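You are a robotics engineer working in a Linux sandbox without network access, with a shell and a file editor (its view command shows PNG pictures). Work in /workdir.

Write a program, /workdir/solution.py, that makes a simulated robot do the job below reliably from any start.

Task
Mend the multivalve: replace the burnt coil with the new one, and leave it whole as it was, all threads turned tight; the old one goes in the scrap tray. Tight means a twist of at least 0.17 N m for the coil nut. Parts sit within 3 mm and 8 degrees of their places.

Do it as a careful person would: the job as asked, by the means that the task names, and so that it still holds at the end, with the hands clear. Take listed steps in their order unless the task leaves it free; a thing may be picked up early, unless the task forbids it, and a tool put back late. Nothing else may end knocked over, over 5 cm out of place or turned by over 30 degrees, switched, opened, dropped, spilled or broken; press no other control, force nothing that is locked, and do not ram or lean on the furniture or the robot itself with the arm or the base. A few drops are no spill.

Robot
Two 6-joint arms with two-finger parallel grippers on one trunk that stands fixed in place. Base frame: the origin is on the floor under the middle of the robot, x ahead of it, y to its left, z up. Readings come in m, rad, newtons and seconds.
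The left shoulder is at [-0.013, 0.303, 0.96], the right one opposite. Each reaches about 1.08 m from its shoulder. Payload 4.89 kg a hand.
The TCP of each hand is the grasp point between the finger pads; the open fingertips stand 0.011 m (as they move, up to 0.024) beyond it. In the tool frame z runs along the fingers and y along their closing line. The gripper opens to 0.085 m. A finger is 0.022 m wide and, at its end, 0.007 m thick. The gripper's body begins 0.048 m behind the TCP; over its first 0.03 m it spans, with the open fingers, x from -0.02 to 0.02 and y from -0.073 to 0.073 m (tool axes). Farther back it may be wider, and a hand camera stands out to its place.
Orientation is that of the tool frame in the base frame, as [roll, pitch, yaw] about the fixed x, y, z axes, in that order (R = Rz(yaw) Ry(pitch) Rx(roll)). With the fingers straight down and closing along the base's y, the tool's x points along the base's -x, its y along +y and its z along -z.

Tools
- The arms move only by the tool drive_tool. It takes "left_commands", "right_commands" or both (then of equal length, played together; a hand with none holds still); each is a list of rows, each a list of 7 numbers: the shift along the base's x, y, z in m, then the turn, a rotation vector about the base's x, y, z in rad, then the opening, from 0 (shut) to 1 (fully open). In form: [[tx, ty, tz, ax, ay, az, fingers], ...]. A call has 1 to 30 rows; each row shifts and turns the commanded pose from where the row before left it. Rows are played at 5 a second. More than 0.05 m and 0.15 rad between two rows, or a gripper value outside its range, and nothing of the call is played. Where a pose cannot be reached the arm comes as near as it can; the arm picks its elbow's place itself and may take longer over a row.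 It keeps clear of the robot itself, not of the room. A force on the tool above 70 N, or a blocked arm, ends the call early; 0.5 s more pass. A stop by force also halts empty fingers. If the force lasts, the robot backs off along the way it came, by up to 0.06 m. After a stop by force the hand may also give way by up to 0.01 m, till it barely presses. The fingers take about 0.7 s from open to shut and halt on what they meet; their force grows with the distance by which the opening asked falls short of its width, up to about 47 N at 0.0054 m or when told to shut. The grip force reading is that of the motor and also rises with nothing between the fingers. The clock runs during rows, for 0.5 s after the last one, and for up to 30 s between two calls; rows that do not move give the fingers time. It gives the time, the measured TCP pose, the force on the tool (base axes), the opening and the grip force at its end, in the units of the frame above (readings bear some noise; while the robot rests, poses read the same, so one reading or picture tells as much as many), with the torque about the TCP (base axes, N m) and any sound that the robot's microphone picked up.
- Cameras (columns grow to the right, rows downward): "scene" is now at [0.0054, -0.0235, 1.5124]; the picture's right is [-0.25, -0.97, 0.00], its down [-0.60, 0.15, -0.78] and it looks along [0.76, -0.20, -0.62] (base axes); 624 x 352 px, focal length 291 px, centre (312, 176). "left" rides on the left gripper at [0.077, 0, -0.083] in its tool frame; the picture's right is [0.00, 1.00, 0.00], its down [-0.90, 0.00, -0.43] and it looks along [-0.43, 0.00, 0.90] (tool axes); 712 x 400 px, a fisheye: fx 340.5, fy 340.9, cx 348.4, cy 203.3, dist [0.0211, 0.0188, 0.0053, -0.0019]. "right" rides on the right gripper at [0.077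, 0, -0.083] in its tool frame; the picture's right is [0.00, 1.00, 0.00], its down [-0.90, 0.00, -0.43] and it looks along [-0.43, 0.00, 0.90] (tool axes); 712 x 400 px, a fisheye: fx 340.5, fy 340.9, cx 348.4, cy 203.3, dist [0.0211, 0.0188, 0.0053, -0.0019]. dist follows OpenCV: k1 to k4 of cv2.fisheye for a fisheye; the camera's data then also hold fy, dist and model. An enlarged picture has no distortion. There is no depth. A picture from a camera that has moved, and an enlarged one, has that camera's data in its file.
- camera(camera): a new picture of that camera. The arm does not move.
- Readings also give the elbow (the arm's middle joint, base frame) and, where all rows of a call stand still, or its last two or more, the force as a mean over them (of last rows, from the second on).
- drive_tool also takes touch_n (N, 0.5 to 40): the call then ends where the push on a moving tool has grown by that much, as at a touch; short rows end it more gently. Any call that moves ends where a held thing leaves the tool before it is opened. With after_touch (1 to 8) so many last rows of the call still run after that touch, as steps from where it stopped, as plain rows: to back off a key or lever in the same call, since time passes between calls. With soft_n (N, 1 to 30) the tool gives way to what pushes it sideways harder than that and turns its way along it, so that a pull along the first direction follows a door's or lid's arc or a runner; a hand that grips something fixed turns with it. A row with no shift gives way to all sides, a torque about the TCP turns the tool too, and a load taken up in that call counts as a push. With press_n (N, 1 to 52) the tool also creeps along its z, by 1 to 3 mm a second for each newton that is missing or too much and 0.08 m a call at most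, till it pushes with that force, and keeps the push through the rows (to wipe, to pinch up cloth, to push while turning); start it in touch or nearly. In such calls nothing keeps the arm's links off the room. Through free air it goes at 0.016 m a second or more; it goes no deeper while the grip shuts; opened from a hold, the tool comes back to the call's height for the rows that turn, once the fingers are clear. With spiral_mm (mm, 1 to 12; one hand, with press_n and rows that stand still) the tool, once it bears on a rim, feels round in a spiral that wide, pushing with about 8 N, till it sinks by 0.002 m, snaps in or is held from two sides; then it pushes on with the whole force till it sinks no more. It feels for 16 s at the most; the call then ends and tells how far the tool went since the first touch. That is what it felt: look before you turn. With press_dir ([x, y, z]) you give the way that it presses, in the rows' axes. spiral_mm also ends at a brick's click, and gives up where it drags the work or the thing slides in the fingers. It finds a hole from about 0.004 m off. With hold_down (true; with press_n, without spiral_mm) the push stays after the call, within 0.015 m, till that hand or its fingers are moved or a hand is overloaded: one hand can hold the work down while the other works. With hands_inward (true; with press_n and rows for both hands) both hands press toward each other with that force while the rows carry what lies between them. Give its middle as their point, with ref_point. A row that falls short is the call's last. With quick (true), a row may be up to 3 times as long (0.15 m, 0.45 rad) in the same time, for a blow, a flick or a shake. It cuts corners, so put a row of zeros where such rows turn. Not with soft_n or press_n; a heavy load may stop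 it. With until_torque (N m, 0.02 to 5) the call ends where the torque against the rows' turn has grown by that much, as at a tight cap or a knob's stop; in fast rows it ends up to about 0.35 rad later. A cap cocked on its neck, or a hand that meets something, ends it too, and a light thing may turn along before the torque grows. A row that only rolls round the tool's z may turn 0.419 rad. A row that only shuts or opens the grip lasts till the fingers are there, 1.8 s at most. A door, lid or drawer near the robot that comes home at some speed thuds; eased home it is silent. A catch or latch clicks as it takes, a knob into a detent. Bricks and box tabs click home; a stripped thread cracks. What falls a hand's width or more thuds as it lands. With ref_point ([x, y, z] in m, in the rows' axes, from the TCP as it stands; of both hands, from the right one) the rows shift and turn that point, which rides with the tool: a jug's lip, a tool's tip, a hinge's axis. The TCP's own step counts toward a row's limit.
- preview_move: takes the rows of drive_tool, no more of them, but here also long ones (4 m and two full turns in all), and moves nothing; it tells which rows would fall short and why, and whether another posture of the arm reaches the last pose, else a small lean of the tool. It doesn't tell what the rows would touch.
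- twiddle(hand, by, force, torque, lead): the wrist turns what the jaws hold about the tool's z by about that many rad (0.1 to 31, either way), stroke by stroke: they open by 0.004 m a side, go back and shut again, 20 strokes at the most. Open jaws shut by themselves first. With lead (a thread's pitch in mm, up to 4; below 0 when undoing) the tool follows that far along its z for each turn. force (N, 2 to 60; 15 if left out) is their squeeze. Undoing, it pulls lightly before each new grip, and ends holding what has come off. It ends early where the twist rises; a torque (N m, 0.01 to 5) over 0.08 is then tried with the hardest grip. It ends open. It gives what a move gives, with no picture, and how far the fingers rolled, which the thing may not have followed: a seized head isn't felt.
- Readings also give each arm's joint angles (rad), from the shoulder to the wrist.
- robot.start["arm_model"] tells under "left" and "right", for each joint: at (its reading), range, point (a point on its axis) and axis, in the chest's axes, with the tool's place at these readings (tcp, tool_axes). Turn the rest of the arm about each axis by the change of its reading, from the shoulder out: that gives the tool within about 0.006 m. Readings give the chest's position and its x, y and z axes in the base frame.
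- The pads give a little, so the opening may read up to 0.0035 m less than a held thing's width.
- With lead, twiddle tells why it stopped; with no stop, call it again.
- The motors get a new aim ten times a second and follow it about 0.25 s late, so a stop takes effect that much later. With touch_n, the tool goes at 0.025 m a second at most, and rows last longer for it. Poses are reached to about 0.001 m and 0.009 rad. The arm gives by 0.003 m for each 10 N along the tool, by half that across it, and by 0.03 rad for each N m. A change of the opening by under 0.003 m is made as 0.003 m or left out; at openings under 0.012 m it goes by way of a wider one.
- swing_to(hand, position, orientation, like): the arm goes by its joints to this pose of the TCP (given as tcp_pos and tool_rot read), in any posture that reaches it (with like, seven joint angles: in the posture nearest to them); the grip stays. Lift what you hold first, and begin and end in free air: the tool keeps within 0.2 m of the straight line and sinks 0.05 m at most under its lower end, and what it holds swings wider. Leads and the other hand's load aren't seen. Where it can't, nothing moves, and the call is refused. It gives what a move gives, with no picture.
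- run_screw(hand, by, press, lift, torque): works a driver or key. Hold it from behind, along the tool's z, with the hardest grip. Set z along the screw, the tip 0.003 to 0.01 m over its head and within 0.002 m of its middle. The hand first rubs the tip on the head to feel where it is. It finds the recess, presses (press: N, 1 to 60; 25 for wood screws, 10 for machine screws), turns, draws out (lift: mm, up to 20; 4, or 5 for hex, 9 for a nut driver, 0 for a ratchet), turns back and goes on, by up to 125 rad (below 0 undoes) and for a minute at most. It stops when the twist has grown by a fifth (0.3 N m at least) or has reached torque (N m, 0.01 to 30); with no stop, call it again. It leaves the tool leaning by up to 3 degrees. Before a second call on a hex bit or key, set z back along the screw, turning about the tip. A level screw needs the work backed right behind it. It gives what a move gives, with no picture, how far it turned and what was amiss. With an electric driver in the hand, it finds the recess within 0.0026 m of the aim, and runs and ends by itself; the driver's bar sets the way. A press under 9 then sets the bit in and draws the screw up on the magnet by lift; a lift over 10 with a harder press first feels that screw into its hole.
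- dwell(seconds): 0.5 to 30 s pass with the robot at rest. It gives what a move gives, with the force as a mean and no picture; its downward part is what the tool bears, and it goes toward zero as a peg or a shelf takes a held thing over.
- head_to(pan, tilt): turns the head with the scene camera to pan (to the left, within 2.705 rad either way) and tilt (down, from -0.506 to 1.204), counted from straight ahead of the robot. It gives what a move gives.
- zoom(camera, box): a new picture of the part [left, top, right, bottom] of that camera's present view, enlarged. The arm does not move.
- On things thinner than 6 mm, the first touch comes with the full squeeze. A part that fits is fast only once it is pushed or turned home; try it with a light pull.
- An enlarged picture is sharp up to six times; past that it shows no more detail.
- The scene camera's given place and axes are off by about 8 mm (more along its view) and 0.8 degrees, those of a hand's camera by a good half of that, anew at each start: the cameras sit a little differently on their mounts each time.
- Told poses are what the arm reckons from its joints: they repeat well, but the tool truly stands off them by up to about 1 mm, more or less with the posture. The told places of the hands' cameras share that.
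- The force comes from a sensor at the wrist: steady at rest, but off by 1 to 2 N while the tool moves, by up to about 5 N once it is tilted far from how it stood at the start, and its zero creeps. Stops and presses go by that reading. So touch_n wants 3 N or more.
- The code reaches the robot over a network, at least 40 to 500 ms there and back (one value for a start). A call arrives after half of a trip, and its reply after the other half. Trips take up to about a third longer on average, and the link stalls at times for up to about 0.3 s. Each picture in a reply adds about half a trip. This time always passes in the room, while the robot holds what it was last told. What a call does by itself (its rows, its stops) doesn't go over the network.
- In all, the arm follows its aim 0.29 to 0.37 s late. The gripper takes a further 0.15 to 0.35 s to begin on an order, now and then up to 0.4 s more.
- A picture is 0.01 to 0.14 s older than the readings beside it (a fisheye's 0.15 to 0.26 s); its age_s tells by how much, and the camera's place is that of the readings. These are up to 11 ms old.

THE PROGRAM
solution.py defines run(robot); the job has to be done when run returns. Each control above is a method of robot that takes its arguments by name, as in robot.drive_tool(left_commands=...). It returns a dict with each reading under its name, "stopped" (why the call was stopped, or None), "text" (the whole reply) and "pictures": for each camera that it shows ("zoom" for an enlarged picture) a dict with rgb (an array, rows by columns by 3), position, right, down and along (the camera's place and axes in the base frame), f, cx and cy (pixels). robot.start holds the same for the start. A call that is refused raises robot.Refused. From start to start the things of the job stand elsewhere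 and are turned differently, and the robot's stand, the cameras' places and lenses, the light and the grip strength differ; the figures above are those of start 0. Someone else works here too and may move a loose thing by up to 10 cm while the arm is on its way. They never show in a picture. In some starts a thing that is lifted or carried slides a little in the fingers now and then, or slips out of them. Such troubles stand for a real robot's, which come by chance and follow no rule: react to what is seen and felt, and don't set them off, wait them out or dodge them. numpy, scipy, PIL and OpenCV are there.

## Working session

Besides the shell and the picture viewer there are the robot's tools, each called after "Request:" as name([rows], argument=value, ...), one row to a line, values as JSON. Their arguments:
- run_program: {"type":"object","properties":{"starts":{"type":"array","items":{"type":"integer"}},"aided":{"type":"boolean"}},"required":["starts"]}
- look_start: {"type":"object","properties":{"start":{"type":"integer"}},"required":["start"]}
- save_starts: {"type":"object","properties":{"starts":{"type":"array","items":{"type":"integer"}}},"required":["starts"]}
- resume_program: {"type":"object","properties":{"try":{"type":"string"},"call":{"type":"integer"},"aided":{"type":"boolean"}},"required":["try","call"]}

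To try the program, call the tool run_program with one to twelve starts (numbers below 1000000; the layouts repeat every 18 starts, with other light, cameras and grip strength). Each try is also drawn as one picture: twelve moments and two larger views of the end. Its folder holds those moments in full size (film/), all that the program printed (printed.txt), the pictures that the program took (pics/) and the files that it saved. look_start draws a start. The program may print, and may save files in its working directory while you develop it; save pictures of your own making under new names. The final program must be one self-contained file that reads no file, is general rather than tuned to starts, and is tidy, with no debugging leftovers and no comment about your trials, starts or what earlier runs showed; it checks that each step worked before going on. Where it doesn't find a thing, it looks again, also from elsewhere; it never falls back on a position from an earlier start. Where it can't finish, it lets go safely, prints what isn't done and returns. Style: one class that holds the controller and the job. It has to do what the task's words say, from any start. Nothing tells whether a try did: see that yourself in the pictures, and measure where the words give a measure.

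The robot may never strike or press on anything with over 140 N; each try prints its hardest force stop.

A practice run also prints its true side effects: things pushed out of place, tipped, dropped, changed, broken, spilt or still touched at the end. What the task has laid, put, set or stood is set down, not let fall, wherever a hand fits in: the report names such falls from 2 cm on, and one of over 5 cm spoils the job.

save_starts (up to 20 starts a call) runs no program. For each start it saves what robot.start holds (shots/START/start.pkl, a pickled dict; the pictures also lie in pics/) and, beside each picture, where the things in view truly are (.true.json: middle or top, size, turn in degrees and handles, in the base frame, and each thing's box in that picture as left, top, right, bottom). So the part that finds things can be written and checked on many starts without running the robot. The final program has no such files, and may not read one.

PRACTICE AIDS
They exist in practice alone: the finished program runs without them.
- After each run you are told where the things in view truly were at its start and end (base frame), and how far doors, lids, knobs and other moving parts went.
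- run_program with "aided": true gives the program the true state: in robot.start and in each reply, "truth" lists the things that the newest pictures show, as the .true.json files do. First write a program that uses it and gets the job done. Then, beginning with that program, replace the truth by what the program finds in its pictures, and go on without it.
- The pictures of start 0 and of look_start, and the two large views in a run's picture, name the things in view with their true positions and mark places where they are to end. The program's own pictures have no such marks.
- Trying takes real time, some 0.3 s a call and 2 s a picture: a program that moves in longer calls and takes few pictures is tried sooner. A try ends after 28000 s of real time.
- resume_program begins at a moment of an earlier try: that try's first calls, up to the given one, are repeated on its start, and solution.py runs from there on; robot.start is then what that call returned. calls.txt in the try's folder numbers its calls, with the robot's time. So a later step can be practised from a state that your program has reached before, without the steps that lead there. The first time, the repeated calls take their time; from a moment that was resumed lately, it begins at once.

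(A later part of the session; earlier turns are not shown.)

Request:
run_program(starts=[132,133,134,135,136,137,138,139,140,141,142,143])

```text
start 132: the program ran to its end; ended at 885 s after 486 calls; force stops 0; side effects: none; picture: runs/048_start132/film.png
truly, at the start (base frame, m): coil middle [0.941, 0.068, 0.768], turned -112.0 degrees; sealing collar middle [0.881, 0.292, 0.855], turned -41.0 degrees; coil nut middle [0.881, 0.292, 0.867], turned 68.0 degrees; housing lid middle [0.894, 0.281, 0.855], turned -41.0 degrees; burnt coil middle [0.881, 0.292, 0.836], turned -41.0 degrees; scrap top [0.81, 0.474, 0.757], turned -38.0 degrees; next turn key middle [0.566, 0.487, 0.78], slid to -0.0 (shut 0.0, open 0.003); back turn key middle [0.532, 0.518, 0.78], slid to -0.0 (shut 0.0, open 0.003); turn call box middle [0.553, 0.499, 0.765], turned -41.0 degrees; coin middle [0.415, 0.609, 0.758], turned -131.0 degrees; coin middle [0.427, 0.636, 0.758], turned -131.0 degrees; bulb kit box middle [0.67, 0.649, 0.788], turned -36.0 degrees; coin middle [0.386, 0.612, 0.758], turned -131.0 degrees; coin dish middle [0.402, 0.631, 0.762], turned -131.0 degrees; oil filter box middle [0.566, 0.727, 0.803], turned -47.0 degrees; duster middle [0.709, 0.336, 0.764], its own corners [[0.699, 0.402, 0.756], [0.689, 0.396, 0.761], [0.671, 0.397, 0.762], [0.695, 0.402, 0.774]], 29% lying open
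truly, at the end (base frame, m): coil middle [0.881, 0.293, 0.836], turned -42.0 degrees; sealing collar middle [0.881, 0.292, 0.855], turned -43.0 degrees; coil nut middle [0.881, 0.292, 0.866], turned 162.0 degrees; housing lid middle [0.893, 0.281, 0.855], turned -40.0 degrees; burnt coil middle [0.81, 0.471, 0.772], turned -26.0 degrees; scrap top [0.81, 0.474, 0.757], turned -38.0 degrees; scrap tray middle [0.81, 0.474, 0.765], turned -38.0 degrees; duster middle [0.709, 0.336, 0.764], its own corners [[0.699, 0.402, 0.756], [0.689, 0.396, 0.761], [0.671, 0.397, 0.762], [0.695, 0.402, 0.774]], 29% lying open; multivalve middle [0.893, 0.281, 0.81], turned -41.0 degrees; bulb kit box middle [0.67, 0.649, 0.788], turned -36.0 degrees; leaflet middle [1.11, 0.558, 0.885], turned -45.0 degrees; till cash key middle [0.772, 0.741, 0.806], slid to -0.0 (shut 0.0, open 0.003); next turn key middle [0.566, 0.487, 0.78], slid to -0.0 (shut 0.0, open 0.003); till total key middle [0.803, 0.777, 0.806], slid to -0.0 (shut 0.0, open 0.003); turn call box middle [0.553, 0.499, 0.765], turned -41.0 degrees; back turn key middle [0.532, 0.518, 0.78], slid to -0.0 (shut 0.0, open 0.003)
truly, parts that move: next turn key slides from 0 (shut) to 3 (open) mm: -0 at the start, -0 to -0 on the way, -0 at the end; back turn key slides from 0 (shut) to 3 (open) mm: -0 at the start, -0 to -0 on the way, -0 at the end; till cash key slides from 0 (shut) to 3 (open) mm: -0 at the start, -0 to -0 on the way, -0 at the end; till total key slides from 0 (shut) to 3 (open) mm: -0 at the start, -0 to -0 on the way, -0 at the end; till void key slides from 0 (shut) to 3 (open) mm: -0 at the start, -0 to -0 on the way, -0 at the end
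Trying again to fit the new coil: the new coil slipped out of the fingers
Trying again to start the nut on its thread: the nut slipped out of the fingers
The multivalve is mended.

start 133: the program ran to its end; ended at 796 s after 391 calls; force stops 0; side effects: none; picture: runs/048_start133/film.png
truly, at the start (base frame, m): coil middle [0.78, -0.442, 0.772], turned -77.0 degrees; sealing collar middle [0.81, -0.286, 0.859], turned -86.0 degrees; coil nut middle [0.81, -0.286, 0.87], turned -86.0 degrees; housing lid middle [0.812, -0.303, 0.859], turned -86.0 degrees; burnt coil middle [0.81, -0.286, 0.84], turned -86.0 degrees; scrap top [0.888, -0.107, 0.761], turned -83.0 degrees; quotation sheet middle [0.92, -0.717, 0.989], its own corners [[0.998, -0.552, 0.988], [0.791, -0.588, 0.989], [0.842, -0.881, 0.989], [1.049, -0.845, 0.989]], 100% lying open
truly, at the end (base frame, m): coil middle [0.81, -0.286, 0.84], turned -86.0 degrees; sealing collar middle [0.81, -0.286, 0.859], turned -87.0 degrees; coil nut middle [0.81, -0.286, 0.87], turned 89.0 degrees; housing lid middle [0.812, -0.303, 0.859], turned -86.0 degrees; burnt coil middle [0.888, -0.111, 0.776], turned -51.0 degrees; scrap top [0.888, -0.107, 0.761], turned -83.0 degrees; scrap tray middle [0.888, -0.107, 0.769], turned -83.0 degrees; duster middle [0.72, -0.134, 0.768], its own corners [[0.759, -0.08, 0.76], [0.748, -0.077, 0.765], [0.735, -0.064, 0.766], [0.756, -0.078, 0.778]], 29% lying open; multivalve middle [0.812, -0.303, 0.814], turned -86.0 degrees; next turn key middle [0.725, 0.074, 0.784], slid to -0.0 (shut 0.0, open 0.003); bulb kit box middle [0.913, 0.115, 0.792], turned -81.0 degrees; turn call box middle [0.724, 0.092, 0.769], turned -86.0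 degrees; back turn key middle [0.722, 0.12, 0.784], slid to -0.0 (shut 0.0, open 0.003); till cash key middle [1.05, 0.108, 0.81], slid to -0.0 (shut 0.0, open 0.003); till total key middle [1.098, 0.112, 0.81], slid to -0.0 (shut 0.0, open 0.003)
truly, parts that move: next turn key slides from 0 (shut) to 3 (open) mm: -0 at the start, -0 to -0 on the way, -0 at the end; back turn key slides from 0 (shut) to 3 (open) mm: -0 at the start, -0 to -0 on the way, -0 at the end; till cash key slides from 0 (shut) to 3 (open) mm: -0 at the start, -0 to -0 on the way, -0 at the end; till total key slides from 0 (shut) to 3 (open) mm: -0 at the start, -0 to -0 on the way, -0 at the end; till void key slides from 0 (shut) to 3 (open) mm: -0 at the start, -0 to -0 on the way, -0 at the end
The multivalve is mended.

start 134: the program ran to its end; ended at 744 s after 399 calls; force stops 0; side effects: none; picture: runs/048_start134/film.png
truly, at the start (base frame, m): coil middle [0.829, 0.233, 0.773], turned -69.0 degrees; sealing collar middle [0.698, 0.403, 0.86], turned -48.0 degrees; coil nut middle [0.698, 0.403, 0.871], turned -48.0 degrees; housing lid middle [0.709, 0.391, 0.86], turned -48.0 degrees; burnt coil middle [0.698, 0.403, 0.841], turned -48.0 degrees; scrap top [0.649, 0.592, 0.762], turned -45.0 degrees; next turn key middle [0.409, 0.633, 0.785], slid to -0.0 (shut 0.0, open 0.003); duster middle [0.533, 0.467, 0.769], its own corners [[0.53, 0.533, 0.761], [0.52, 0.529, 0.766], [0.502, 0.531, 0.767], [0.527, 0.533, 0.779]], 29% lying open; back turn key middle [0.378, 0.668, 0.785], slid to -0.0 (shut 0.0, open 0.003); turn call box middle [0.397, 0.647, 0.77], turned -48.0 degrees
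truly, at the end (base frame, m): coil middle [0.698, 0.404, 0.841], turned -48.0 degrees; sealing collar middle [0.698, 0.404, 0.86], turned -50.0 degrees; coil nut middle [0.698, 0.403, 0.871], turned 109.0 degrees; housing lid middle [0.71, 0.391, 0.86], turned -48.0 degrees; burnt coil middle [0.647, 0.588, 0.777], turned -30.0 degrees; scrap top [0.649, 0.592, 0.762], turned -45.0 degrees; scrap tray middle [0.649, 0.592, 0.77], turned -45.0 degrees; duster middle [0.533, 0.467, 0.769], its own corners [[0.53, 0.533, 0.761], [0.52, 0.529, 0.766], [0.502, 0.531, 0.767], [0.527, 0.533, 0.779]], 29% lying open; multivalve middle [0.71, 0.391, 0.815], turned -48.0 degrees; bulb kit box middle [0.531, 0.782, 0.793], turned -43.0 degrees; till cash key middle [0.642, 0.861, 0.811], slid to -0.0 (shut 0.0, open 0.003); next turn key middle [0.409, 0.633, 0.785], slid to -0.0 (shut 0.0, open 0.003); till total key middle [0.678, 0.893, 0.811], slid to -0.0 (shut 0.0, open 0.003); turn call box middle [0.397, 0.647, 0.77], turned -48.0 degrees; back turn key middle [0.378, 0.668, 0.785], slid to -0.0 (shut 0.0, open 0.003); till void key middle [0.713, 0.926, 0.811], slid to -0.0 (shut 0.0, open 0.003)
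truly, parts that move: next turn key slides from 0 (shut) to 3 (open) mm: -0 at the start, -0 to -0 on the way, -0 at the end; back turn key slides from 0 (shut) to 3 (open) mm: -0 at the start, -0 to -0 on the way, -0 at the end; till cash key slides from 0 (shut) to 3 (open) mm: -0 at the start, -0 to -0 on the way, -0 at the end; till total key slides from 0 (shut) to 3 (open) mm: -0 at the start, -0 to -0 on the way, -0 at the end; till void key slides from 0 (shut) to 3 (open) mm: -0 at the start, -0 to -0 on the way, -0 at the end; till no sale key slides from 0 (shut) to 3 (open) mm: -0 at the start, -0 to -0 on the way, -0 at the end
The multivalve is mended.

start 135: the program ran to its end; ended at 959 s after 459 calls; force stops 0; side effects: none; picture: runs/048_start135/film.png
truly, at the start (base frame, m): coil middle [0.959, 0.087, 0.767], turned 68.0 degrees; housing lid middle [0.896, 0.223, 0.854], turned -46.0 degrees; burnt coil middle [0.884, 0.235, 0.835], turned -46.0 degrees; scrap top [0.829, 0.422, 0.756], turned -43.0 degrees; next turn key middle [0.588, 0.457, 0.779], slid to -0.0 (shut 0.0, open 0.003); back turn key middle [0.556, 0.49, 0.779], slid to -0.0 (shut 0.0, open 0.003); turn call box middle [0.575, 0.47, 0.764], turned -46.0 degrees; bulb kit box middle [0.705, 0.609, 0.797], turned 48.0 degrees; oil filter box middle [0.608, 0.695, 0.802], turned -52.0 degrees; coin middle [0.448, 0.591, 0.757], turned -136.0 degrees; coin middle [0.461, 0.617, 0.757], turned -136.0 degrees; coin dish middle [0.437, 0.614, 0.761], turned -136.0 degrees; coin middle [0.419, 0.597, 0.757], turned -136.0 degrees; duster middle [0.717, 0.294, 0.764], its own corners [[0.712, 0.36, 0.755], [0.702, 0.355, 0.761], [0.684, 0.357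, 0.762], [0.709, 0.36, 0.773]], 29% lying open
truly, at the end (base frame, m): coil middle [0.884, 0.235, 0.835], turned -46.0 degrees; sealing collar middle [0.884, 0.235, 0.855], turned -47.0 degrees; coil nut middle [0.884, 0.235, 0.865], turned 114.0 degrees; housing lid middle [0.896, 0.223, 0.854], turned -47.0 degrees; burnt coil middle [0.828, 0.421, 0.771], turned -10.0 degrees; scrap top [0.829, 0.422, 0.756], turned -43.0 degrees; scrap tray middle [0.829, 0.422, 0.765], turned -43.0 degrees; bulb kit box middle [0.705, 0.609, 0.797], turned 48.0 degrees; multivalve middle [0.896, 0.223, 0.809], turned -46.0 degrees; duster middle [0.717, 0.294, 0.764], its own corners [[0.712, 0.36, 0.755], [0.702, 0.355, 0.761], [0.684, 0.357, 0.762], [0.709, 0.36, 0.773]], 29% lying open; till cash key middle [0.814, 0.691, 0.805], slid to -0.0 (shut 0.0, open 0.003); next turn key middle [0.588, 0.457, 0.779], slid to -0.0 (shut 0.0, open 0.003); till total key middle [0.849, 0.725, 0.805], slid to -0.0 (shut 0.0, open 0.003); turn call box middle [0.575, 0.47, 0.764], turned -46.0 degrees; back turn key middle [0.556, 0.49, 0.779], slid to -0.0 (shut 0.0, open 0.003); till void key middle [0.884, 0.758, 0.805], slid to -0.0 (shut 0.0, open 0.003)
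truly, parts that move: next turn key slides from 0 (shut) to 3 (open) mm: -0 at the start, -0 to -0 on the way, -0 at the end; back turn key slides from 0 (shut) to 3 (open) mm: -0 at the start, -0 to -0 on the way, -0 at the end; till cash key slides from 0 (shut) to 3 (open) mm: -0 at the start, -0 to -0 on the way, -0 at the end; till total key slides from 0 (shut) to 3 (open) mm: -0 at the start, -0 to -0 on the way, -0 at the end; till void key slides from 0 (shut) to 3 (open) mm: -0 at the start, -0 to -0 on the way, -0 at the end
Trying again to take the nut off: the nut slipped out of the fingers
Trying again to start the nut on its thread: the nut slipped out of the fingers
The multivalve is mended.

start 136: the program ran to its end; ended at 846 s after 371 calls; force stops 0; side effects: none; picture: runs/048_start136/film.png
truly, at the start (base frame, m): coil middle [0.915, 0.285, 0.779], turned 77.0 degrees; sealing collar middle [0.747, 0.333, 0.867], turned -47.0 degrees; coil nut middle [0.747, 0.333, 0.878], turned 178.0 degrees; housing lid middle [0.759, 0.321, 0.866], turned -47.0 degrees; burnt coil middle [0.747, 0.333, 0.847], turned -47.0 degrees; scrap top [0.695, 0.521, 0.768], turned -44.0 degrees; next turn key middle [0.455, 0.56, 0.791], slid to -0.0 (shut 0.0, open 0.003); back turn key middle [0.424, 0.593, 0.791], slid to -0.0 (shut 0.0, open 0.003); turn call box middle [0.443, 0.573, 0.776], turned -47.0 degrees; coin middle [0.317, 0.697, 0.769], turned -137.0 degrees; duster middle [0.581, 0.395, 0.776], its own corners [[0.578, 0.461, 0.767], [0.568, 0.456, 0.773], [0.549, 0.459, 0.774], [0.574, 0.461, 0.785]], 29% lying open; coin middle [0.288, 0.702, 0.769], turned -137.0 degrees; coin middle [0.331, 0.723, 0.769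], turned -137.0 degrees; coin dish middle [0.307, 0.719, 0.773], turned -137.0 degrees; bulb kit box middle [0.575, 0.709, 0.799], turned -42.0 degrees; oil filter box middle [0.479, 0.798, 0.814], turned -53.0 degrees
truly, at the end (base frame, m): coil middle [0.747, 0.334, 0.847], turned -48.0 degrees; sealing collar middle [0.747, 0.333, 0.867], turned -49.0 degrees; coil nut middle [0.747, 0.333, 0.877], turned 55.0 degrees; housing lid middle [0.759, 0.321, 0.866], turned -48.0 degrees; burnt coil middle [0.694, 0.519, 0.783], turned -144.0 degrees; scrap top [0.695, 0.521, 0.768], turned -44.0 degrees; scrap tray middle [0.695, 0.521, 0.777], turned -44.0 degrees; duster middle [0.581, 0.395, 0.776], its own corners [[0.578, 0.461, 0.767], [0.568, 0.456, 0.773], [0.549, 0.459, 0.774], [0.574, 0.461, 0.785]], 29% lying open; multivalve middle [0.759, 0.321, 0.821], turned -47.0 degrees; bulb kit box middle [0.575, 0.709, 0.799], turned -42.0 degrees; till cash key middle [0.686, 0.79, 0.817], slid to -0.0 (shut 0.0, open 0.003); next turn key middle [0.455, 0.56, 0.791], slid to -0.0 (shut 0.0, open 0.003); till total key middle [0.721, 0.823, 0.817], slid to -0.0 (shut 0.0, open 0.003); turn call box middle [0.443, 0.573, 0.776], turned -47.0 degrees; leaflet middle [1.028, 0.637, 0.897], turned -46.0 degrees; back turn key middle [0.424, 0.593, 0.791], slid to -0.0 (shut 0.0, open 0.003)
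truly, parts that move: next turn key slides from 0 (shut) to 3 (open) mm: -0 at the start, -0 to -0 on the way, -0 at the end; back turn key slides from 0 (shut) to 3 (open) mm: -0 at the start, -0 to -0 on the way, -0 at the end; till cash key slides from 0 (shut) to 3 (open) mm: -0 at the start, -0 to -0 on the way, -0 at the end; till total key slides from 0 (shut) to 3 (open) mm: -0 at the start, -0 to -0 on the way, -0 at the end; till void key slides from 0 (shut) to 3 (open) mm: -0 at the start, -0 to -0 on the way, -0 at the end; till no sale key slides from 0 (shut) to 3 (open) mm: -0 at the start, -0 to -0 on the way, -0 at the end
The multivalve is mended.

start 137: the program ran to its end; ended at 750 s after 399 calls; force stops 0; side effects: none; picture: runs/048_start137/film.png
truly, at the start (base frame, m): coil middle [0.886, 0.262, 0.766], turned -129.0 degrees; sealing collar middle [0.702, 0.38, 0.854], turned -48.0 degrees; coil nut middle [0.702, 0.38, 0.864], turned -48.0 degrees; housing lid middle [0.713, 0.367, 0.854], turned -48.0 degrees; burnt coil middle [0.702, 0.38, 0.834], turned -48.0 degrees; scrap top [0.654, 0.569, 0.755], turned -45.0 degrees; next turn key middle [0.415, 0.613, 0.778], slid to -0.0 (shut 0.0, open 0.003); duster middle [0.537, 0.445, 0.763], its own corners [[0.535, 0.511, 0.754], [0.525, 0.507, 0.76], [0.507, 0.51, 0.761], [0.532, 0.512, 0.772]], 29% lying open; back turn key middle [0.384, 0.647, 0.778], slid to -0.0 (shut 0.0, open 0.003); scrap tray middle [0.654, 0.569, 0.764], turned -45.0 degrees; turn call box middle [0.403, 0.626, 0.763], turned -48.0 degrees; bulb kit box middle [0.538, 0.76, 0.786], turned -43.0 degrees
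truly, at the end (base frame, m): coil middle [0.702, 0.38, 0.834], turned -49.0 degrees; sealing collar middle [0.702, 0.38, 0.854], turned -50.0 degrees; coil nut middle [0.702, 0.38, 0.864], turned 118.0 degrees; housing lid middle [0.713, 0.367, 0.854], turned -48.0 degrees; burnt coil middle [0.654, 0.567, 0.77], turned -31.0 degrees; scrap top [0.654, 0.569, 0.755], turned -45.0 degrees; scrap tray middle [0.654, 0.569, 0.764], turned -45.0 degrees; duster middle [0.537, 0.445, 0.763], its own corners [[0.535, 0.511, 0.754], [0.525, 0.507, 0.76], [0.507, 0.51, 0.761], [0.532, 0.512, 0.772]], 29% lying open; multivalve middle [0.713, 0.367, 0.808], turned -48.0 degrees; bulb kit box middle [0.538, 0.76, 0.786], turned -43.0 degrees; till cash key middle [0.65, 0.838, 0.804], slid to -0.0 (shut 0.0, open 0.003); next turn key middle [0.415, 0.613, 0.778], slid to -0.0 (shut 0.0, open 0.003); till total key middle [0.686, 0.87, 0.804], slid to -0.0 (shut 0.0, open 0.003); turn call box middle [0.403, 0.626, 0.763], turned -48.0 degrees; back turn key middle [0.384, 0.647, 0.778], slid to -0.0 (shut 0.0, open 0.003); till void key middle [0.722, 0.902, 0.804], slid to -0.0 (shut 0.0, open 0.003)
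truly, parts that move: next turn key slides from 0 (shut) to 3 (open) mm: -0 at the start, -0 to -0 on the way, -0 at the end; back turn key slides from 0 (shut) to 3 (open) mm: -0 at the start, -0 to -0 on the way, -0 at the end; till cash key slides from 0 (shut) to 3 (open) mm: -0 at the start, -0 to -0 on the way, -0 at the end; till total key slides from 0 (shut) to 3 (open) mm: -0 at the start, -0 to -0 on the way, -0 at the end; till void key slides from 0 (shut) to 3 (open) mm: -0 at the start, -0 to -0 on the way, -0 at the end; till no sale key slides from 0 (shut) to 3 (open) mm: -0 at the start, -0 to -0 on the way, -0 at the end
The multivalve is mended.

start 138: the program ran to its end; ended at 852 s after 378 calls; force stops 0; side effects: none; picture: runs/048_start138/film.png
truly, at the start (base frame, m): coil middle [0.796, 0.08, 0.768], turned 166.0 degrees; sealing collar middle [0.858, 0.232, 0.856], turned -49.0 degrees; coil nut middle [0.858, 0.232, 0.867], turned -119.0 degrees; housing lid middle [0.87, 0.219, 0.856], turned -49.0 degrees; burnt coil middle [0.858, 0.232, 0.836], turned -49.0 degrees; scrap top [0.813, 0.421, 0.757], turned -46.0 degrees; next turn key middle [0.574, 0.468, 0.78], slid to -0.0 (shut 0.0, open 0.003); back turn key middle [0.544, 0.503, 0.78], slid to -0.0 (shut 0.0, open 0.003); turn call box middle [0.562, 0.482, 0.765], turned -49.0 degrees; duster middle [0.695, 0.299, 0.765], its own corners [[0.693, 0.365, 0.756], [0.683, 0.361, 0.762], [0.665, 0.364, 0.763], [0.69, 0.365, 0.774]], 29% lying open; coin middle [0.441, 0.61, 0.759], turned -139.0 degrees; bulb kit box middle [0.699, 0.614, 0.788], turned -44.0 degrees; coin middle [0.412, 0.616, 0.759], turned -139.0 degrees; coin middle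 [0.456, 0.635, 0.759], turned -139.0 degrees
truly, at the end (base frame, m): coil middle [0.859, 0.231, 0.836], turned -52.0 degrees; sealing collar middle [0.859, 0.232, 0.856], turned -52.0 degrees; coil nut middle [0.858, 0.232, 0.866], turned 138.0 degrees; housing lid middle [0.87, 0.219, 0.856], turned -49.0 degrees; burnt coil middle [0.812, 0.42, 0.772], turned -35.0 degrees; scrap top [0.813, 0.421, 0.757], turned -46.0 degrees; scrap tray middle [0.813, 0.421, 0.766], turned -46.0 degrees; duster middle [0.695, 0.299, 0.765], its own corners [[0.693, 0.365, 0.756], [0.683, 0.361, 0.762], [0.665, 0.364, 0.763], [0.69, 0.365, 0.774]], 29% lying open; multivalve middle [0.87, 0.219, 0.81], turned -49.0 degrees; bulb kit box middle [0.699, 0.614, 0.788], turned -44.0 degrees; till cash key middle [0.812, 0.691, 0.806], slid to -0.0 (shut 0.0, open 0.003); next turn key middle [0.574, 0.468, 0.78], slid to -0.0 (shut 0.0, open 0.003); till total key middle [0.849, 0.722, 0.806], slid to -0.0 (shut 0.0, open 0.003); turn call box middle [0.562, 0.482, 0.765], turned -49.0 degrees; back turn key middle [0.544, 0.503, 0.78], slid to -0.0 (shut 0.0, open 0.003); till void key middle [0.885, 0.754, 0.806], slid to -0.0 (shut 0.0, open 0.003)
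truly, parts that move: next turn key slides from 0 (shut) to 3 (open) mm: -0 at the start, -0 to -0 on the way, -0 at the end; back turn key slides from 0 (shut) to 3 (open) mm: -0 at the start, -0 to -0 on the way, -0 at the end; till cash key slides from 0 (shut) to 3 (open) mm: -0 at the start, -0 to -0 on the way, -0 at the end; till total key slides from 0 (shut) to 3 (open) mm: -0 at the start, -0 to -0 on the way, -0 at the end; till void key slides from 0 (shut) to 3 (open) mm: -0 at the start, -0 to -0 on the way, -0 at the end; till no sale key slides from 0 (shut) to 3 (open) mm: -0 at the start, -0 to -0 on the way, -0 at the end
The multivalve is mended.

start 139: the program ran to its end; ended at 717 s after 394 calls; force stops 0; side effects: none; picture: runs/048_start139/film.png
truly, at the start (base frame, m): coil middle [0.927, -0.363, 0.767], turned -161.0 degrees; sealing collar middle [0.8, -0.299, 0.855], turned -87.0 degrees; coil nut middle [0.8, -0.299, 0.867], turned 54.0 degrees; housing lid middle [0.801, -0.316, 0.854], turned -87.0 degrees; burnt coil middle [0.8, -0.299, 0.835], turned -87.0 degrees; scrap top [0.88, -0.121, 0.756], turned -84.0 degrees; next turn key middle [0.719, 0.062, 0.779], slid to -0.0 (shut 0.0, open 0.003); back turn key middle [0.716, 0.108, 0.779], slid to -0.0 (shut 0.0, open 0.003); turn call box middle [0.718, 0.08, 0.764], turned -87.0 degrees
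truly, at the end (base frame, m): coil middle [0.8, -0.298, 0.835], turned -85.0 degrees; sealing collar middle [0.8, -0.298, 0.855], turned -87.0 degrees; coil nut middle [0.8, -0.298, 0.865], turned 47.0 degrees; housing lid middle [0.801, -0.315, 0.854], turned -84.0 degrees; burnt coil middle [0.879, -0.124, 0.771], turned -51.0 degrees; scrap top [0.88, -0.121, 0.756], turned -84.0 degrees; scrap tray middle [0.88, -0.121, 0.765], turned -84.0 degrees; duster middle [0.711, -0.146, 0.764], its own corners [[0.75, -0.092, 0.755], [0.74, -0.09, 0.761], [0.727, -0.076, 0.761], [0.748, -0.09, 0.773]], 29% lying open; multivalve middle [0.801, -0.315, 0.809], turned -87.0 degrees; bulb kit box middle [0.907, 0.101, 0.797], turned -174.0 degrees; next turn key middle [0.719, 0.062, 0.779], slid to -0.0 (shut 0.0, open 0.003); turn call box middle [0.718, 0.08, 0.764], turned -87.0 degrees; back turn key middle [0.716, 0.108, 0.779], slid to -0.0 (shut 0.0, open 0.003); till cash key middle [1.043, 0.093, 0.805], slid to -0.0 (shut 0.0, open 0.003); till total key middle [1.091, 0.095, 0.805], slid to -0.0 (shut 0.0, open 0.003); leaflet middle [1.186, -0.284, 0.885], turned -79.0 degrees
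truly, parts that move: next turn key slides from 0 (shut) to 3 (open) mm: -0 at the start, -0 to -0 on the way, -0 at the end; back turn key slides from 0 (shut) to 3 (open) mm: -0 at the start, -0 to -0 on the way, -0 at the end; till cash key slides from 0 (shut) to 3 (open) mm: -0 at the start, -0 to -0 on the way, -0 at the end; till total key slides from 0 (shut) to 3 (open) mm: -0 at the start, -0 to -0 on the way, -0 at the end
The multivalve is mended.

start 140: the program ran to its end; ended at 927 s after 490 calls; force stops 0; side effects: none; picture: runs/048_start140/film.png
truly, at the start (base frame, m): coil middle [0.913, 0.142, 0.784], turned -142.0 degrees; sealing collar middle [0.865, 0.309, 0.871], turned -40.0 degrees; coil nut middle [0.865, 0.309, 0.882], turned -40.0 degrees; housing lid middle [0.878, 0.298, 0.871], turned -40.0 degrees; burnt coil middle [0.865, 0.309, 0.852], turned -40.0 degrees; scrap top [0.789, 0.488, 0.773], turned -37.0 degrees; back turn key middle [0.51, 0.525, 0.796], slid to -0.0 (shut 0.0, open 0.003); next turn key middle [0.546, 0.496, 0.796], slid to -0.0 (shut 0.0, open 0.003); turn call box middle [0.532, 0.507, 0.781], turned -40.0 degrees; coin middle [0.391, 0.614, 0.774], turned -130.0 degrees; coin middle [0.362, 0.616, 0.774], turned -130.0 degrees; coin middle [0.402, 0.641, 0.774], turned -130.0 degrees; coin dish middle [0.378, 0.635, 0.778], turned -130.0 degrees; oil filter box middle [0.539, 0.735, 0.819], turned -46.0 degrees; bulb kit box middle [0.646, 0.66, 0.814], turned 54.0 degrees; duster middle [0.692, 0.348, 0.781], its own corners [[0.68, 0.413, 0.772], [0.671, 0.408, 0.777], [0.652, 0.408, 0.778], [0.677, 0.413, 0.79]], 29% lying open
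truly, at the end (base frame, m): coil middle [0.865, 0.309, 0.852], turned -42.0 degrees; sealing collar middle [0.865, 0.308, 0.871], turned -42.0 degrees; coil nut middle [0.865, 0.309, 0.882], turned 89.0 degrees; housing lid middle [0.878, 0.298, 0.871], turned -40.0 degrees; burnt coil middle [0.79, 0.485, 0.788], turned -25.0 degrees; scrap top [0.789, 0.488, 0.773], turned -37.0 degrees; scrap tray middle [0.789, 0.488, 0.781], turned -37.0 degrees; bulb kit box middle [0.646, 0.66, 0.814], turned 54.0 degrees; duster middle [0.692, 0.348, 0.781], its own corners [[0.68, 0.413, 0.772], [0.671, 0.408, 0.777], [0.652, 0.408, 0.778], [0.677, 0.413, 0.79]], 29% lying open; multivalve middle [0.878, 0.298, 0.826], turned -40.0 degrees; till cash key middle [0.745, 0.754, 0.822], slid to -0.0 (shut 0.0, open 0.003); next turn key middle [0.546, 0.496, 0.796], slid to -0.0 (shut 0.0, open 0.003); till total key middle [0.775, 0.791, 0.822], slid to -0.0 (shut 0.0, open 0.003); turn call box middle [0.532, 0.507, 0.781], turned -40.0 degrees; leaflet middle [1.106, 0.645, 0.902], turned -28.0 degrees; back turn key middle [0.51, 0.525, 0.796], slid to -0.0 (shut 0.0, open 0.003)
truly, parts that move: back turn key slides from 0 (shut) to 3 (open) mm: -0 at the start, -0 to -0 on the way, -0 at the end; next turn key slides from 0 (shut) to 3 (open) mm: -0 at the start, -0 to -0 on the way, -0 at the end; till cash key slides from 0 (shut) to 3 (open) mm: -0 at the start, -0 to -0 on the way, -0 at the end; till total key slides from 0 (shut) to 3 (open) mm: -0 at the start, -0 to -0 on the way, -0 at the end; till void key slides from 0 (shut) to 3 (open) mm: -0 at the start, -0 to -0 on the way, -0 at the end
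Trying again to fit the new coil: the new coil slipped out of the fingers
Trying again to fit the new coil: the new coil slipped out of the fingers
The multivalve is mended.

start 141: the program ran to its end; ended at 960 s after 443 calls; force stops 0; side effects: none; picture: runs/048_start141/film.png
truly, at the start (base frame, m): coil middle [0.969, 0.049, 0.779], turned 120.0 degrees; housing lid middle [0.827, 0.223, 0.866], turned -50.0 degrees; burnt coil middle [0.816, 0.236, 0.847], turned -50.0 degrees; scrap top [0.775, 0.426, 0.768], turned -47.0 degrees; next turn key middle [0.537, 0.479, 0.791], slid to -0.0 (shut 0.0, open 0.003); back turn key middle [0.507, 0.514, 0.791], slid to -0.0 (shut 0.0, open 0.003); turn call box middle [0.525, 0.492, 0.776], turned -50.0 degrees; bulb kit box middle [0.665, 0.621, 0.799], turned -45.0 degrees; oil filter box middle [0.575, 0.715, 0.814], turned -56.0 degrees; coin middle [0.407, 0.623, 0.769], turned -140.0 degrees; coin middle [0.423, 0.648, 0.769], turned -140.0 degrees; coin dish middle [0.398, 0.646, 0.773], turned -140.0 degrees; coin middle [0.379, 0.631, 0.769], turned -140.0 degrees; duster middle [0.654, 0.307, 0.776], its own corners [[0.654, 0.373, 0.767], [0.643, 0.369, 0.773], [0.625, 0.372, 0.774], [0.65, 0.373, 0.785]], 29% lying open
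truly, at the end (base frame, m): coil middle [0.816, 0.235, 0.847], turned -51.0 degrees; sealing collar middle [0.816, 0.235, 0.867], turned -52.0 degrees; coil nut middle [0.816, 0.236, 0.877], turned 93.0 degrees; housing lid middle [0.827, 0.223, 0.866], turned -51.0 degrees; burnt coil middle [0.774, 0.422, 0.783], turned -35.0 degrees; scrap top [0.775, 0.426, 0.768], turned -47.0 degrees; scrap tray middle [0.775, 0.426, 0.777], turned -47.0 degrees; duster middle [0.654, 0.307, 0.776], its own corners [[0.654, 0.373, 0.767], [0.643, 0.369, 0.773], [0.625, 0.372, 0.774], [0.65, 0.373, 0.785]], 29% lying open; multivalve middle [0.827, 0.223, 0.821], turned -50.0 degrees; bulb kit box middle [0.665, 0.621, 0.799], turned -45.0 degrees; till cash key middle [0.78, 0.696, 0.817], slid to -0.0 (shut 0.0, open 0.003); next turn key middle [0.537, 0.479, 0.791], slid to -0.0 (shut 0.0, open 0.003); leaflet middle [1.113, 0.434, 0.897], turned -49.0 degrees; till total key middle [0.817, 0.726, 0.817], slid to -0.0 (shut 0.0, open 0.003); turn call box middle [0.525, 0.492, 0.776], turned -50.0 degrees; back turn key middle [0.507, 0.514, 0.791], slid to -0.0 (shut 0.0, open 0.003)
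truly, parts that move: next turn key slides from 0 (shut) to 3 (open) mm: -0 at the start, -0 to -0 on the way, -0 at the end; back turn key slides from 0 (shut) to 3 (open) mm: -0 at the start, -0 to -0 on the way, -0 at the end; till cash key slides from 0 (shut) to 3 (open) mm: -0 at the start, -0 to -0 on the way, -0 at the end; till total key slides from 0 (shut) to 3 (open) mm: -0 at the start, -0 to -0 on the way, -0 at the end; till void key slides from 0 (shut) to 3 (open) mm: -0 at the start, -0 to -0 on the way, -0 at the end
The multivalve is mended.

start 142: the program ran to its end; ended at 727 s after 388 calls; force stops 0; side effects: none; picture: runs/048_start142/film.png
truly, at the start (base frame, m): coil middle [0.921, 0.105, 0.782], turned 49.0 degrees; sealing collar middle [0.83, 0.306, 0.87], turned -40.0 degrees; coil nut middle [0.83, 0.306, 0.882], turned 46.0 degrees; housing lid middle [0.843, 0.295, 0.87], turned -40.0 degrees; burnt coil middle [0.83, 0.306, 0.85], turned -40.0 degrees; scrap top [0.755, 0.486, 0.771], turned -37.0 degrees; next turn key middle [0.512, 0.494, 0.794], slid to -0.0 (shut 0.0, open 0.003); back turn key middle [0.477, 0.524, 0.794], slid to -0.0 (shut 0.0, open 0.003); turn call box middle [0.498, 0.506, 0.779], turned -40.0 degrees; bulb kit box middle [0.612, 0.658, 0.802], turned -35.0 degrees; oil filter box middle [0.506, 0.734, 0.817], turned -46.0 degrees; coin middle [0.358, 0.613, 0.773], turned -130.0 degrees; coin middle [0.369, 0.64, 0.773], turned -130.0 degrees; coin dish middle [0.345, 0.634, 0.777], turned -130.0 degrees; coin middle [0.329, 0.615, 0.773], turned -130.0 degrees; duster middle [0.658, 0.347, 0.779], its own corners [[0.646, 0.412, 0.77], [0.637, 0.406, 0.776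], [0.618, 0.406, 0.777], [0.643, 0.412, 0.788]], 29% lying open
truly, at the end (base frame, m): coil middle [0.83, 0.307, 0.85], turned -41.0 degrees; sealing collar middle [0.83, 0.307, 0.87], turned -44.0 degrees; coil nut middle [0.83, 0.306, 0.88], turned -61.0 degrees; housing lid middle [0.843, 0.295, 0.87], turned -40.0 degrees; burnt coil middle [0.758, 0.49, 0.786], turned -24.0 degrees; scrap top [0.755, 0.486, 0.771], turned -37.0 degrees; scrap tray middle [0.755, 0.486, 0.78], turned -37.0 degrees; duster middle [0.658, 0.347, 0.779], its own corners [[0.646, 0.412, 0.77], [0.637, 0.406, 0.776], [0.618, 0.406, 0.777], [0.643, 0.412, 0.788]], 29% lying open; multivalve middle [0.843, 0.295, 0.824], turned -40.0 degrees; bulb kit box middle [0.612, 0.658, 0.802], turned -35.0 degrees; till cash key middle [0.712, 0.752, 0.82], slid to -0.0 (shut 0.0, open 0.003); next turn key middle [0.512, 0.494, 0.794], slid to -0.0 (shut 0.0, open 0.003); till total key middle [0.743, 0.789, 0.82], slid to -0.0 (shut 0.0, open 0.003); turn call box middle [0.498, 0.506, 0.779], turned -40.0 degrees; leaflet middle [1.101, 0.549, 0.9], turned -43.0 degrees; back turn key middle [0.477, 0.524, 0.794], slid to -0.0 (shut 0.0, open 0.003)
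truly, parts that move: next turn key slides from 0 (shut) to 3 (open) mm: -0 at the start, -0 to -0 on the way, -0 at the end; back turn key slides from 0 (shut) to 3 (open) mm: -0 at the start, -0 to -0 on the way, -0 at the end; till cash key slides from 0 (shut) to 3 (open) mm: -0 at the start, -0 to -0 on the way, -0 at the end; till total key slides from 0 (shut) to 3 (open) mm: -0 at the start, -0 to -0 on the way, -0 at the end; till void key slides from 0 (shut) to 3 (open) mm: -0 at the start, -0 to -0 on the way, -0 at the end
The multivalve is mended.

start 143: the program ran to its end; ended at 867 s after 437 calls; force stops 0; side effects: none; picture: runs/048_start143/film.png
truly, at the start (base frame, m): coil middle [0.656, 0.215, 0.783], turned 178.0 degrees; sealing collar middle [0.708, 0.347, 0.87], turned -52.0 degrees; coil nut middle [0.708, 0.347, 0.881], turned -52.0 degrees; housing lid middle [0.719, 0.334, 0.87], turned -52.0 degrees; burnt coil middle [0.708, 0.347, 0.851], turned -52.0 degrees; scrap top [0.671, 0.539, 0.772], turned -49.0 degrees; next turn key middle [0.435, 0.596, 0.795], slid to -0.0 (shut 0.0, open 0.003); back turn key middle [0.406, 0.632, 0.795], slid to -0.0 (shut 0.0, open 0.003); turn call box middle [0.423, 0.61, 0.78], turned -52.0 degrees; duster middle [0.548, 0.422, 0.779], its own corners [[0.549, 0.488, 0.771], [0.539, 0.484, 0.776], [0.521, 0.488, 0.777], [0.546, 0.489, 0.789]], 29% lying open; bulb kit box middle [0.566, 0.736, 0.813], turned -138.0 degrees; coin middle [0.308, 0.743, 0.773], turned -142.0 degrees; coin middle [0.324, 0.768, 0.773], turned -142.0 degrees; coin middle [0.279, 0.751, 0.773], turned -142.0 degrees; coin dish middle [0.299, 0.767, 0.777], turned -142.0 degrees
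truly, at the end (base frame, m): coil middle [0.709, 0.347, 0.851], turned -53.0 degrees; sealing collar middle [0.709, 0.347, 0.87], turned -54.0 degrees; coil nut middle [0.708, 0.347, 0.881], turned 100.0 degrees; housing lid middle [0.719, 0.334, 0.87], turned -52.0 degrees; burnt coil middle [0.671, 0.537, 0.787], turned -67.0 degrees; scrap top [0.671, 0.539, 0.772], turned -49.0 degrees; scrap tray middle [0.671, 0.539, 0.78], turned -49.0 degrees; bulb kit box middle [0.566, 0.736, 0.813], turned -138.0 degrees; multivalve middle [0.719, 0.334, 0.825], turned -52.0 degrees; duster middle [0.543, 0.418, 0.78], its own corners [[0.549, 0.484, 0.771], [0.538, 0.481, 0.776], [0.521, 0.487, 0.778], [0.548, 0.486, 0.789]], 29% lying open; till cash key middle [0.682, 0.808, 0.821], slid to -0.0 (shut 0.0, open 0.003); next turn key middle [0.435, 0.596, 0.795], slid to -0.0 (shut 0.0, open 0.003); till total key middle [0.72, 0.838, 0.821], slid to -0.0 (shut 0.0, open 0.003); leaflet middle [1.014, 0.526, 0.9], turned -58.0 degrees; turn call box middle [0.423, 0.61, 0.78], turned -52.0 degrees; back turn key middle [0.406, 0.632, 0.795], slid to -0.0 (shut 0.0, open 0.003)
truly, parts that move: next turn key slides from 0 (shut) to 3 (open) mm: -0 at the start, -0 to -0 on the way, -0 at the end; back turn key slides from 0 (shut) to 3 (open) mm: -0 at the start, -0 to -0 on the way, -0 at the end; till cash key slides from 0 (shut) to 3 (open) mm: -0 at the start, -0 to -0 on the way, -0 at the end; till total key slides from 0 (shut) to 3 (open) mm: -0 at the start, -0 to -0 on the way, -0 at the end; till void key slides from 0 (shut) to 3 (open) mm: -0 at the start, -0 to -0 on the way, -0 at the end
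Trying again to put the burnt coil in the scrap tray: the burnt coil slipped out of the fingers
The multivalve is mended.
```

View /workdir/runs/048_start143/film.png

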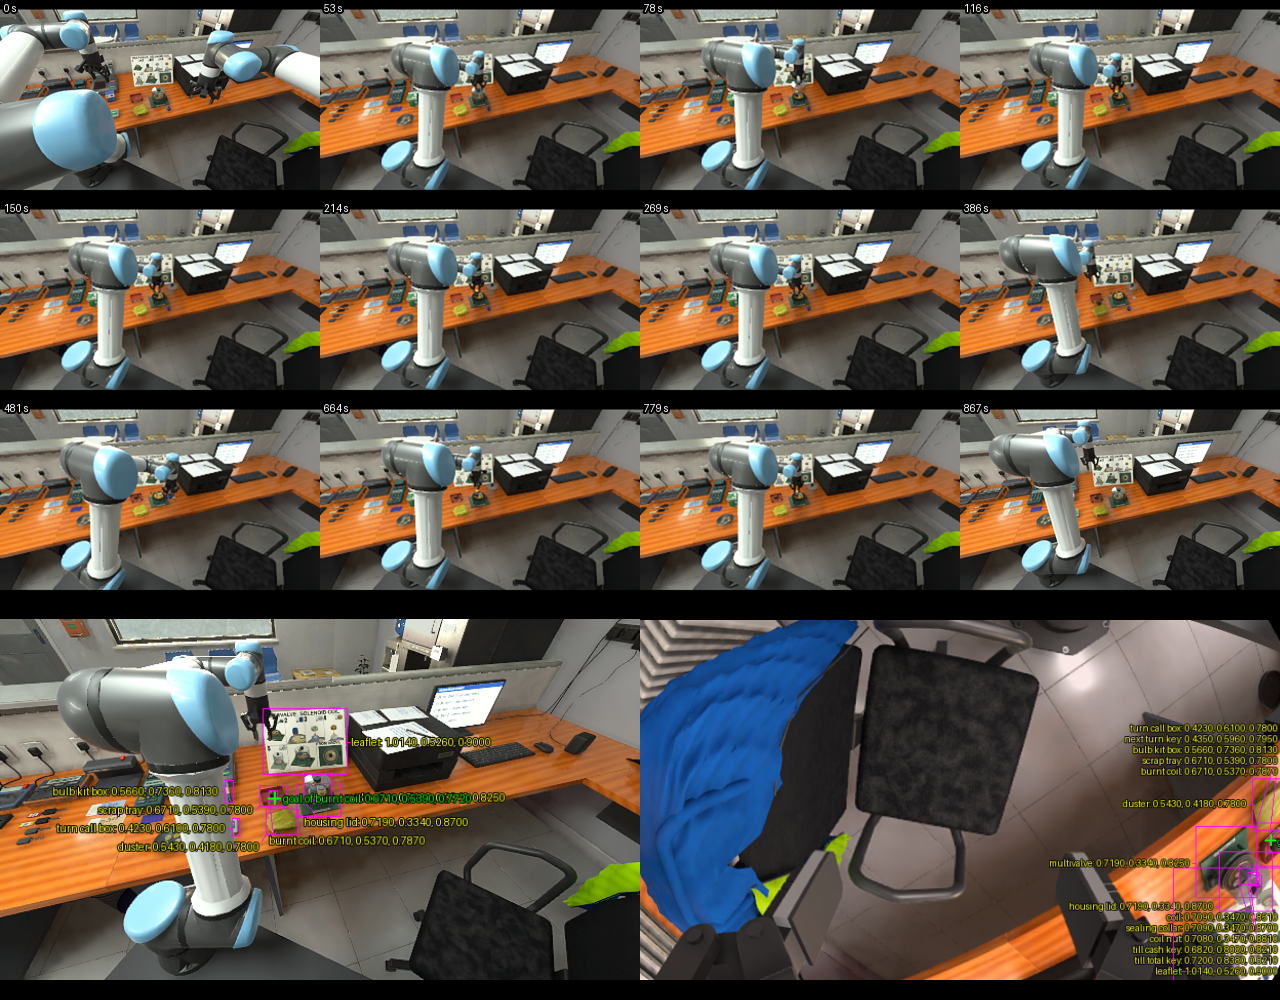

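View /workdir/runs/048_start132/film.png

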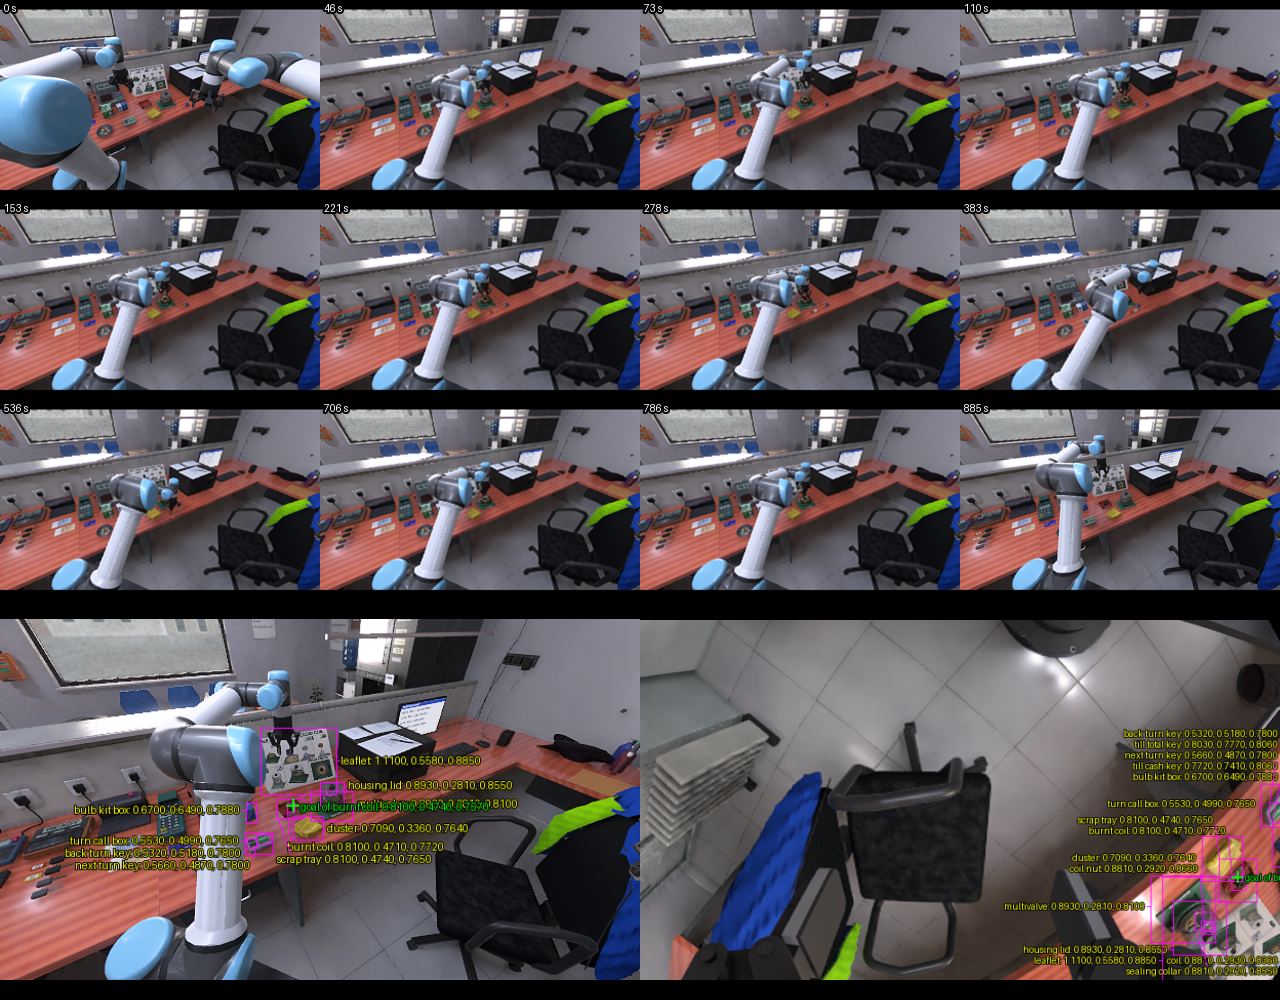

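```bash
cd /workdir && ls runs/048_start143 && sed -n 1,12p runs/048_start143/calls.txt | cut -c1-250; echo ...; grep -n -i "torque" runs/048_start143/calls.txt | cut -c1-260 | head -20; ls dev; cat dev/ev.sh
```

```text
calls.txt
film
film.png
pics
printed.txt
solution.py
1 4.6 s drive_tool
2 8.6 s drive_tool
3 9.8 s drive_tool
4 9.9 s camera
5 10.2 s zoom
6 13.1 s drive_tool
7 13.3 s zoom
8 13.8 s camera
9 17.4 s drive_tool
10 17.6 s zoom
11 18.2 s camera
12 25.1 s drive_tool
...
a.png
b.png
base.py
build.sh
colstat.py
e1.py
e10.py
e2.py
e3.py
e4.py
e5.py
e6.py
e7.py
e8.py
e9.py
ev.sh
knobs.pkl
mont.py
plan_test.py
rings.py
show.py
t1.py
t10.py
t11.py
t12.py
t13.py
t14.py
t15.py
t16.py
t17.py
t18.py
t19.py
t2.py
t20.py
t21.py
t22.py
t23.py
t3.py
t4.py
t5.py
t6.py
t7.py
t8.py
t9.py
truth.py
vis.py
x_124.py
x_drop.py
x_flip.py
x_move.py
x_stop.py
x_tray.py
for r in /workdir/runs/$1_start*; do echo "== $(basename $r)"; grep -n 'MOVED\|SEARCH\|!!\|left the tool\|DROP\|thud' $r/log.txt | cut -c1-${2:-150}; done
```

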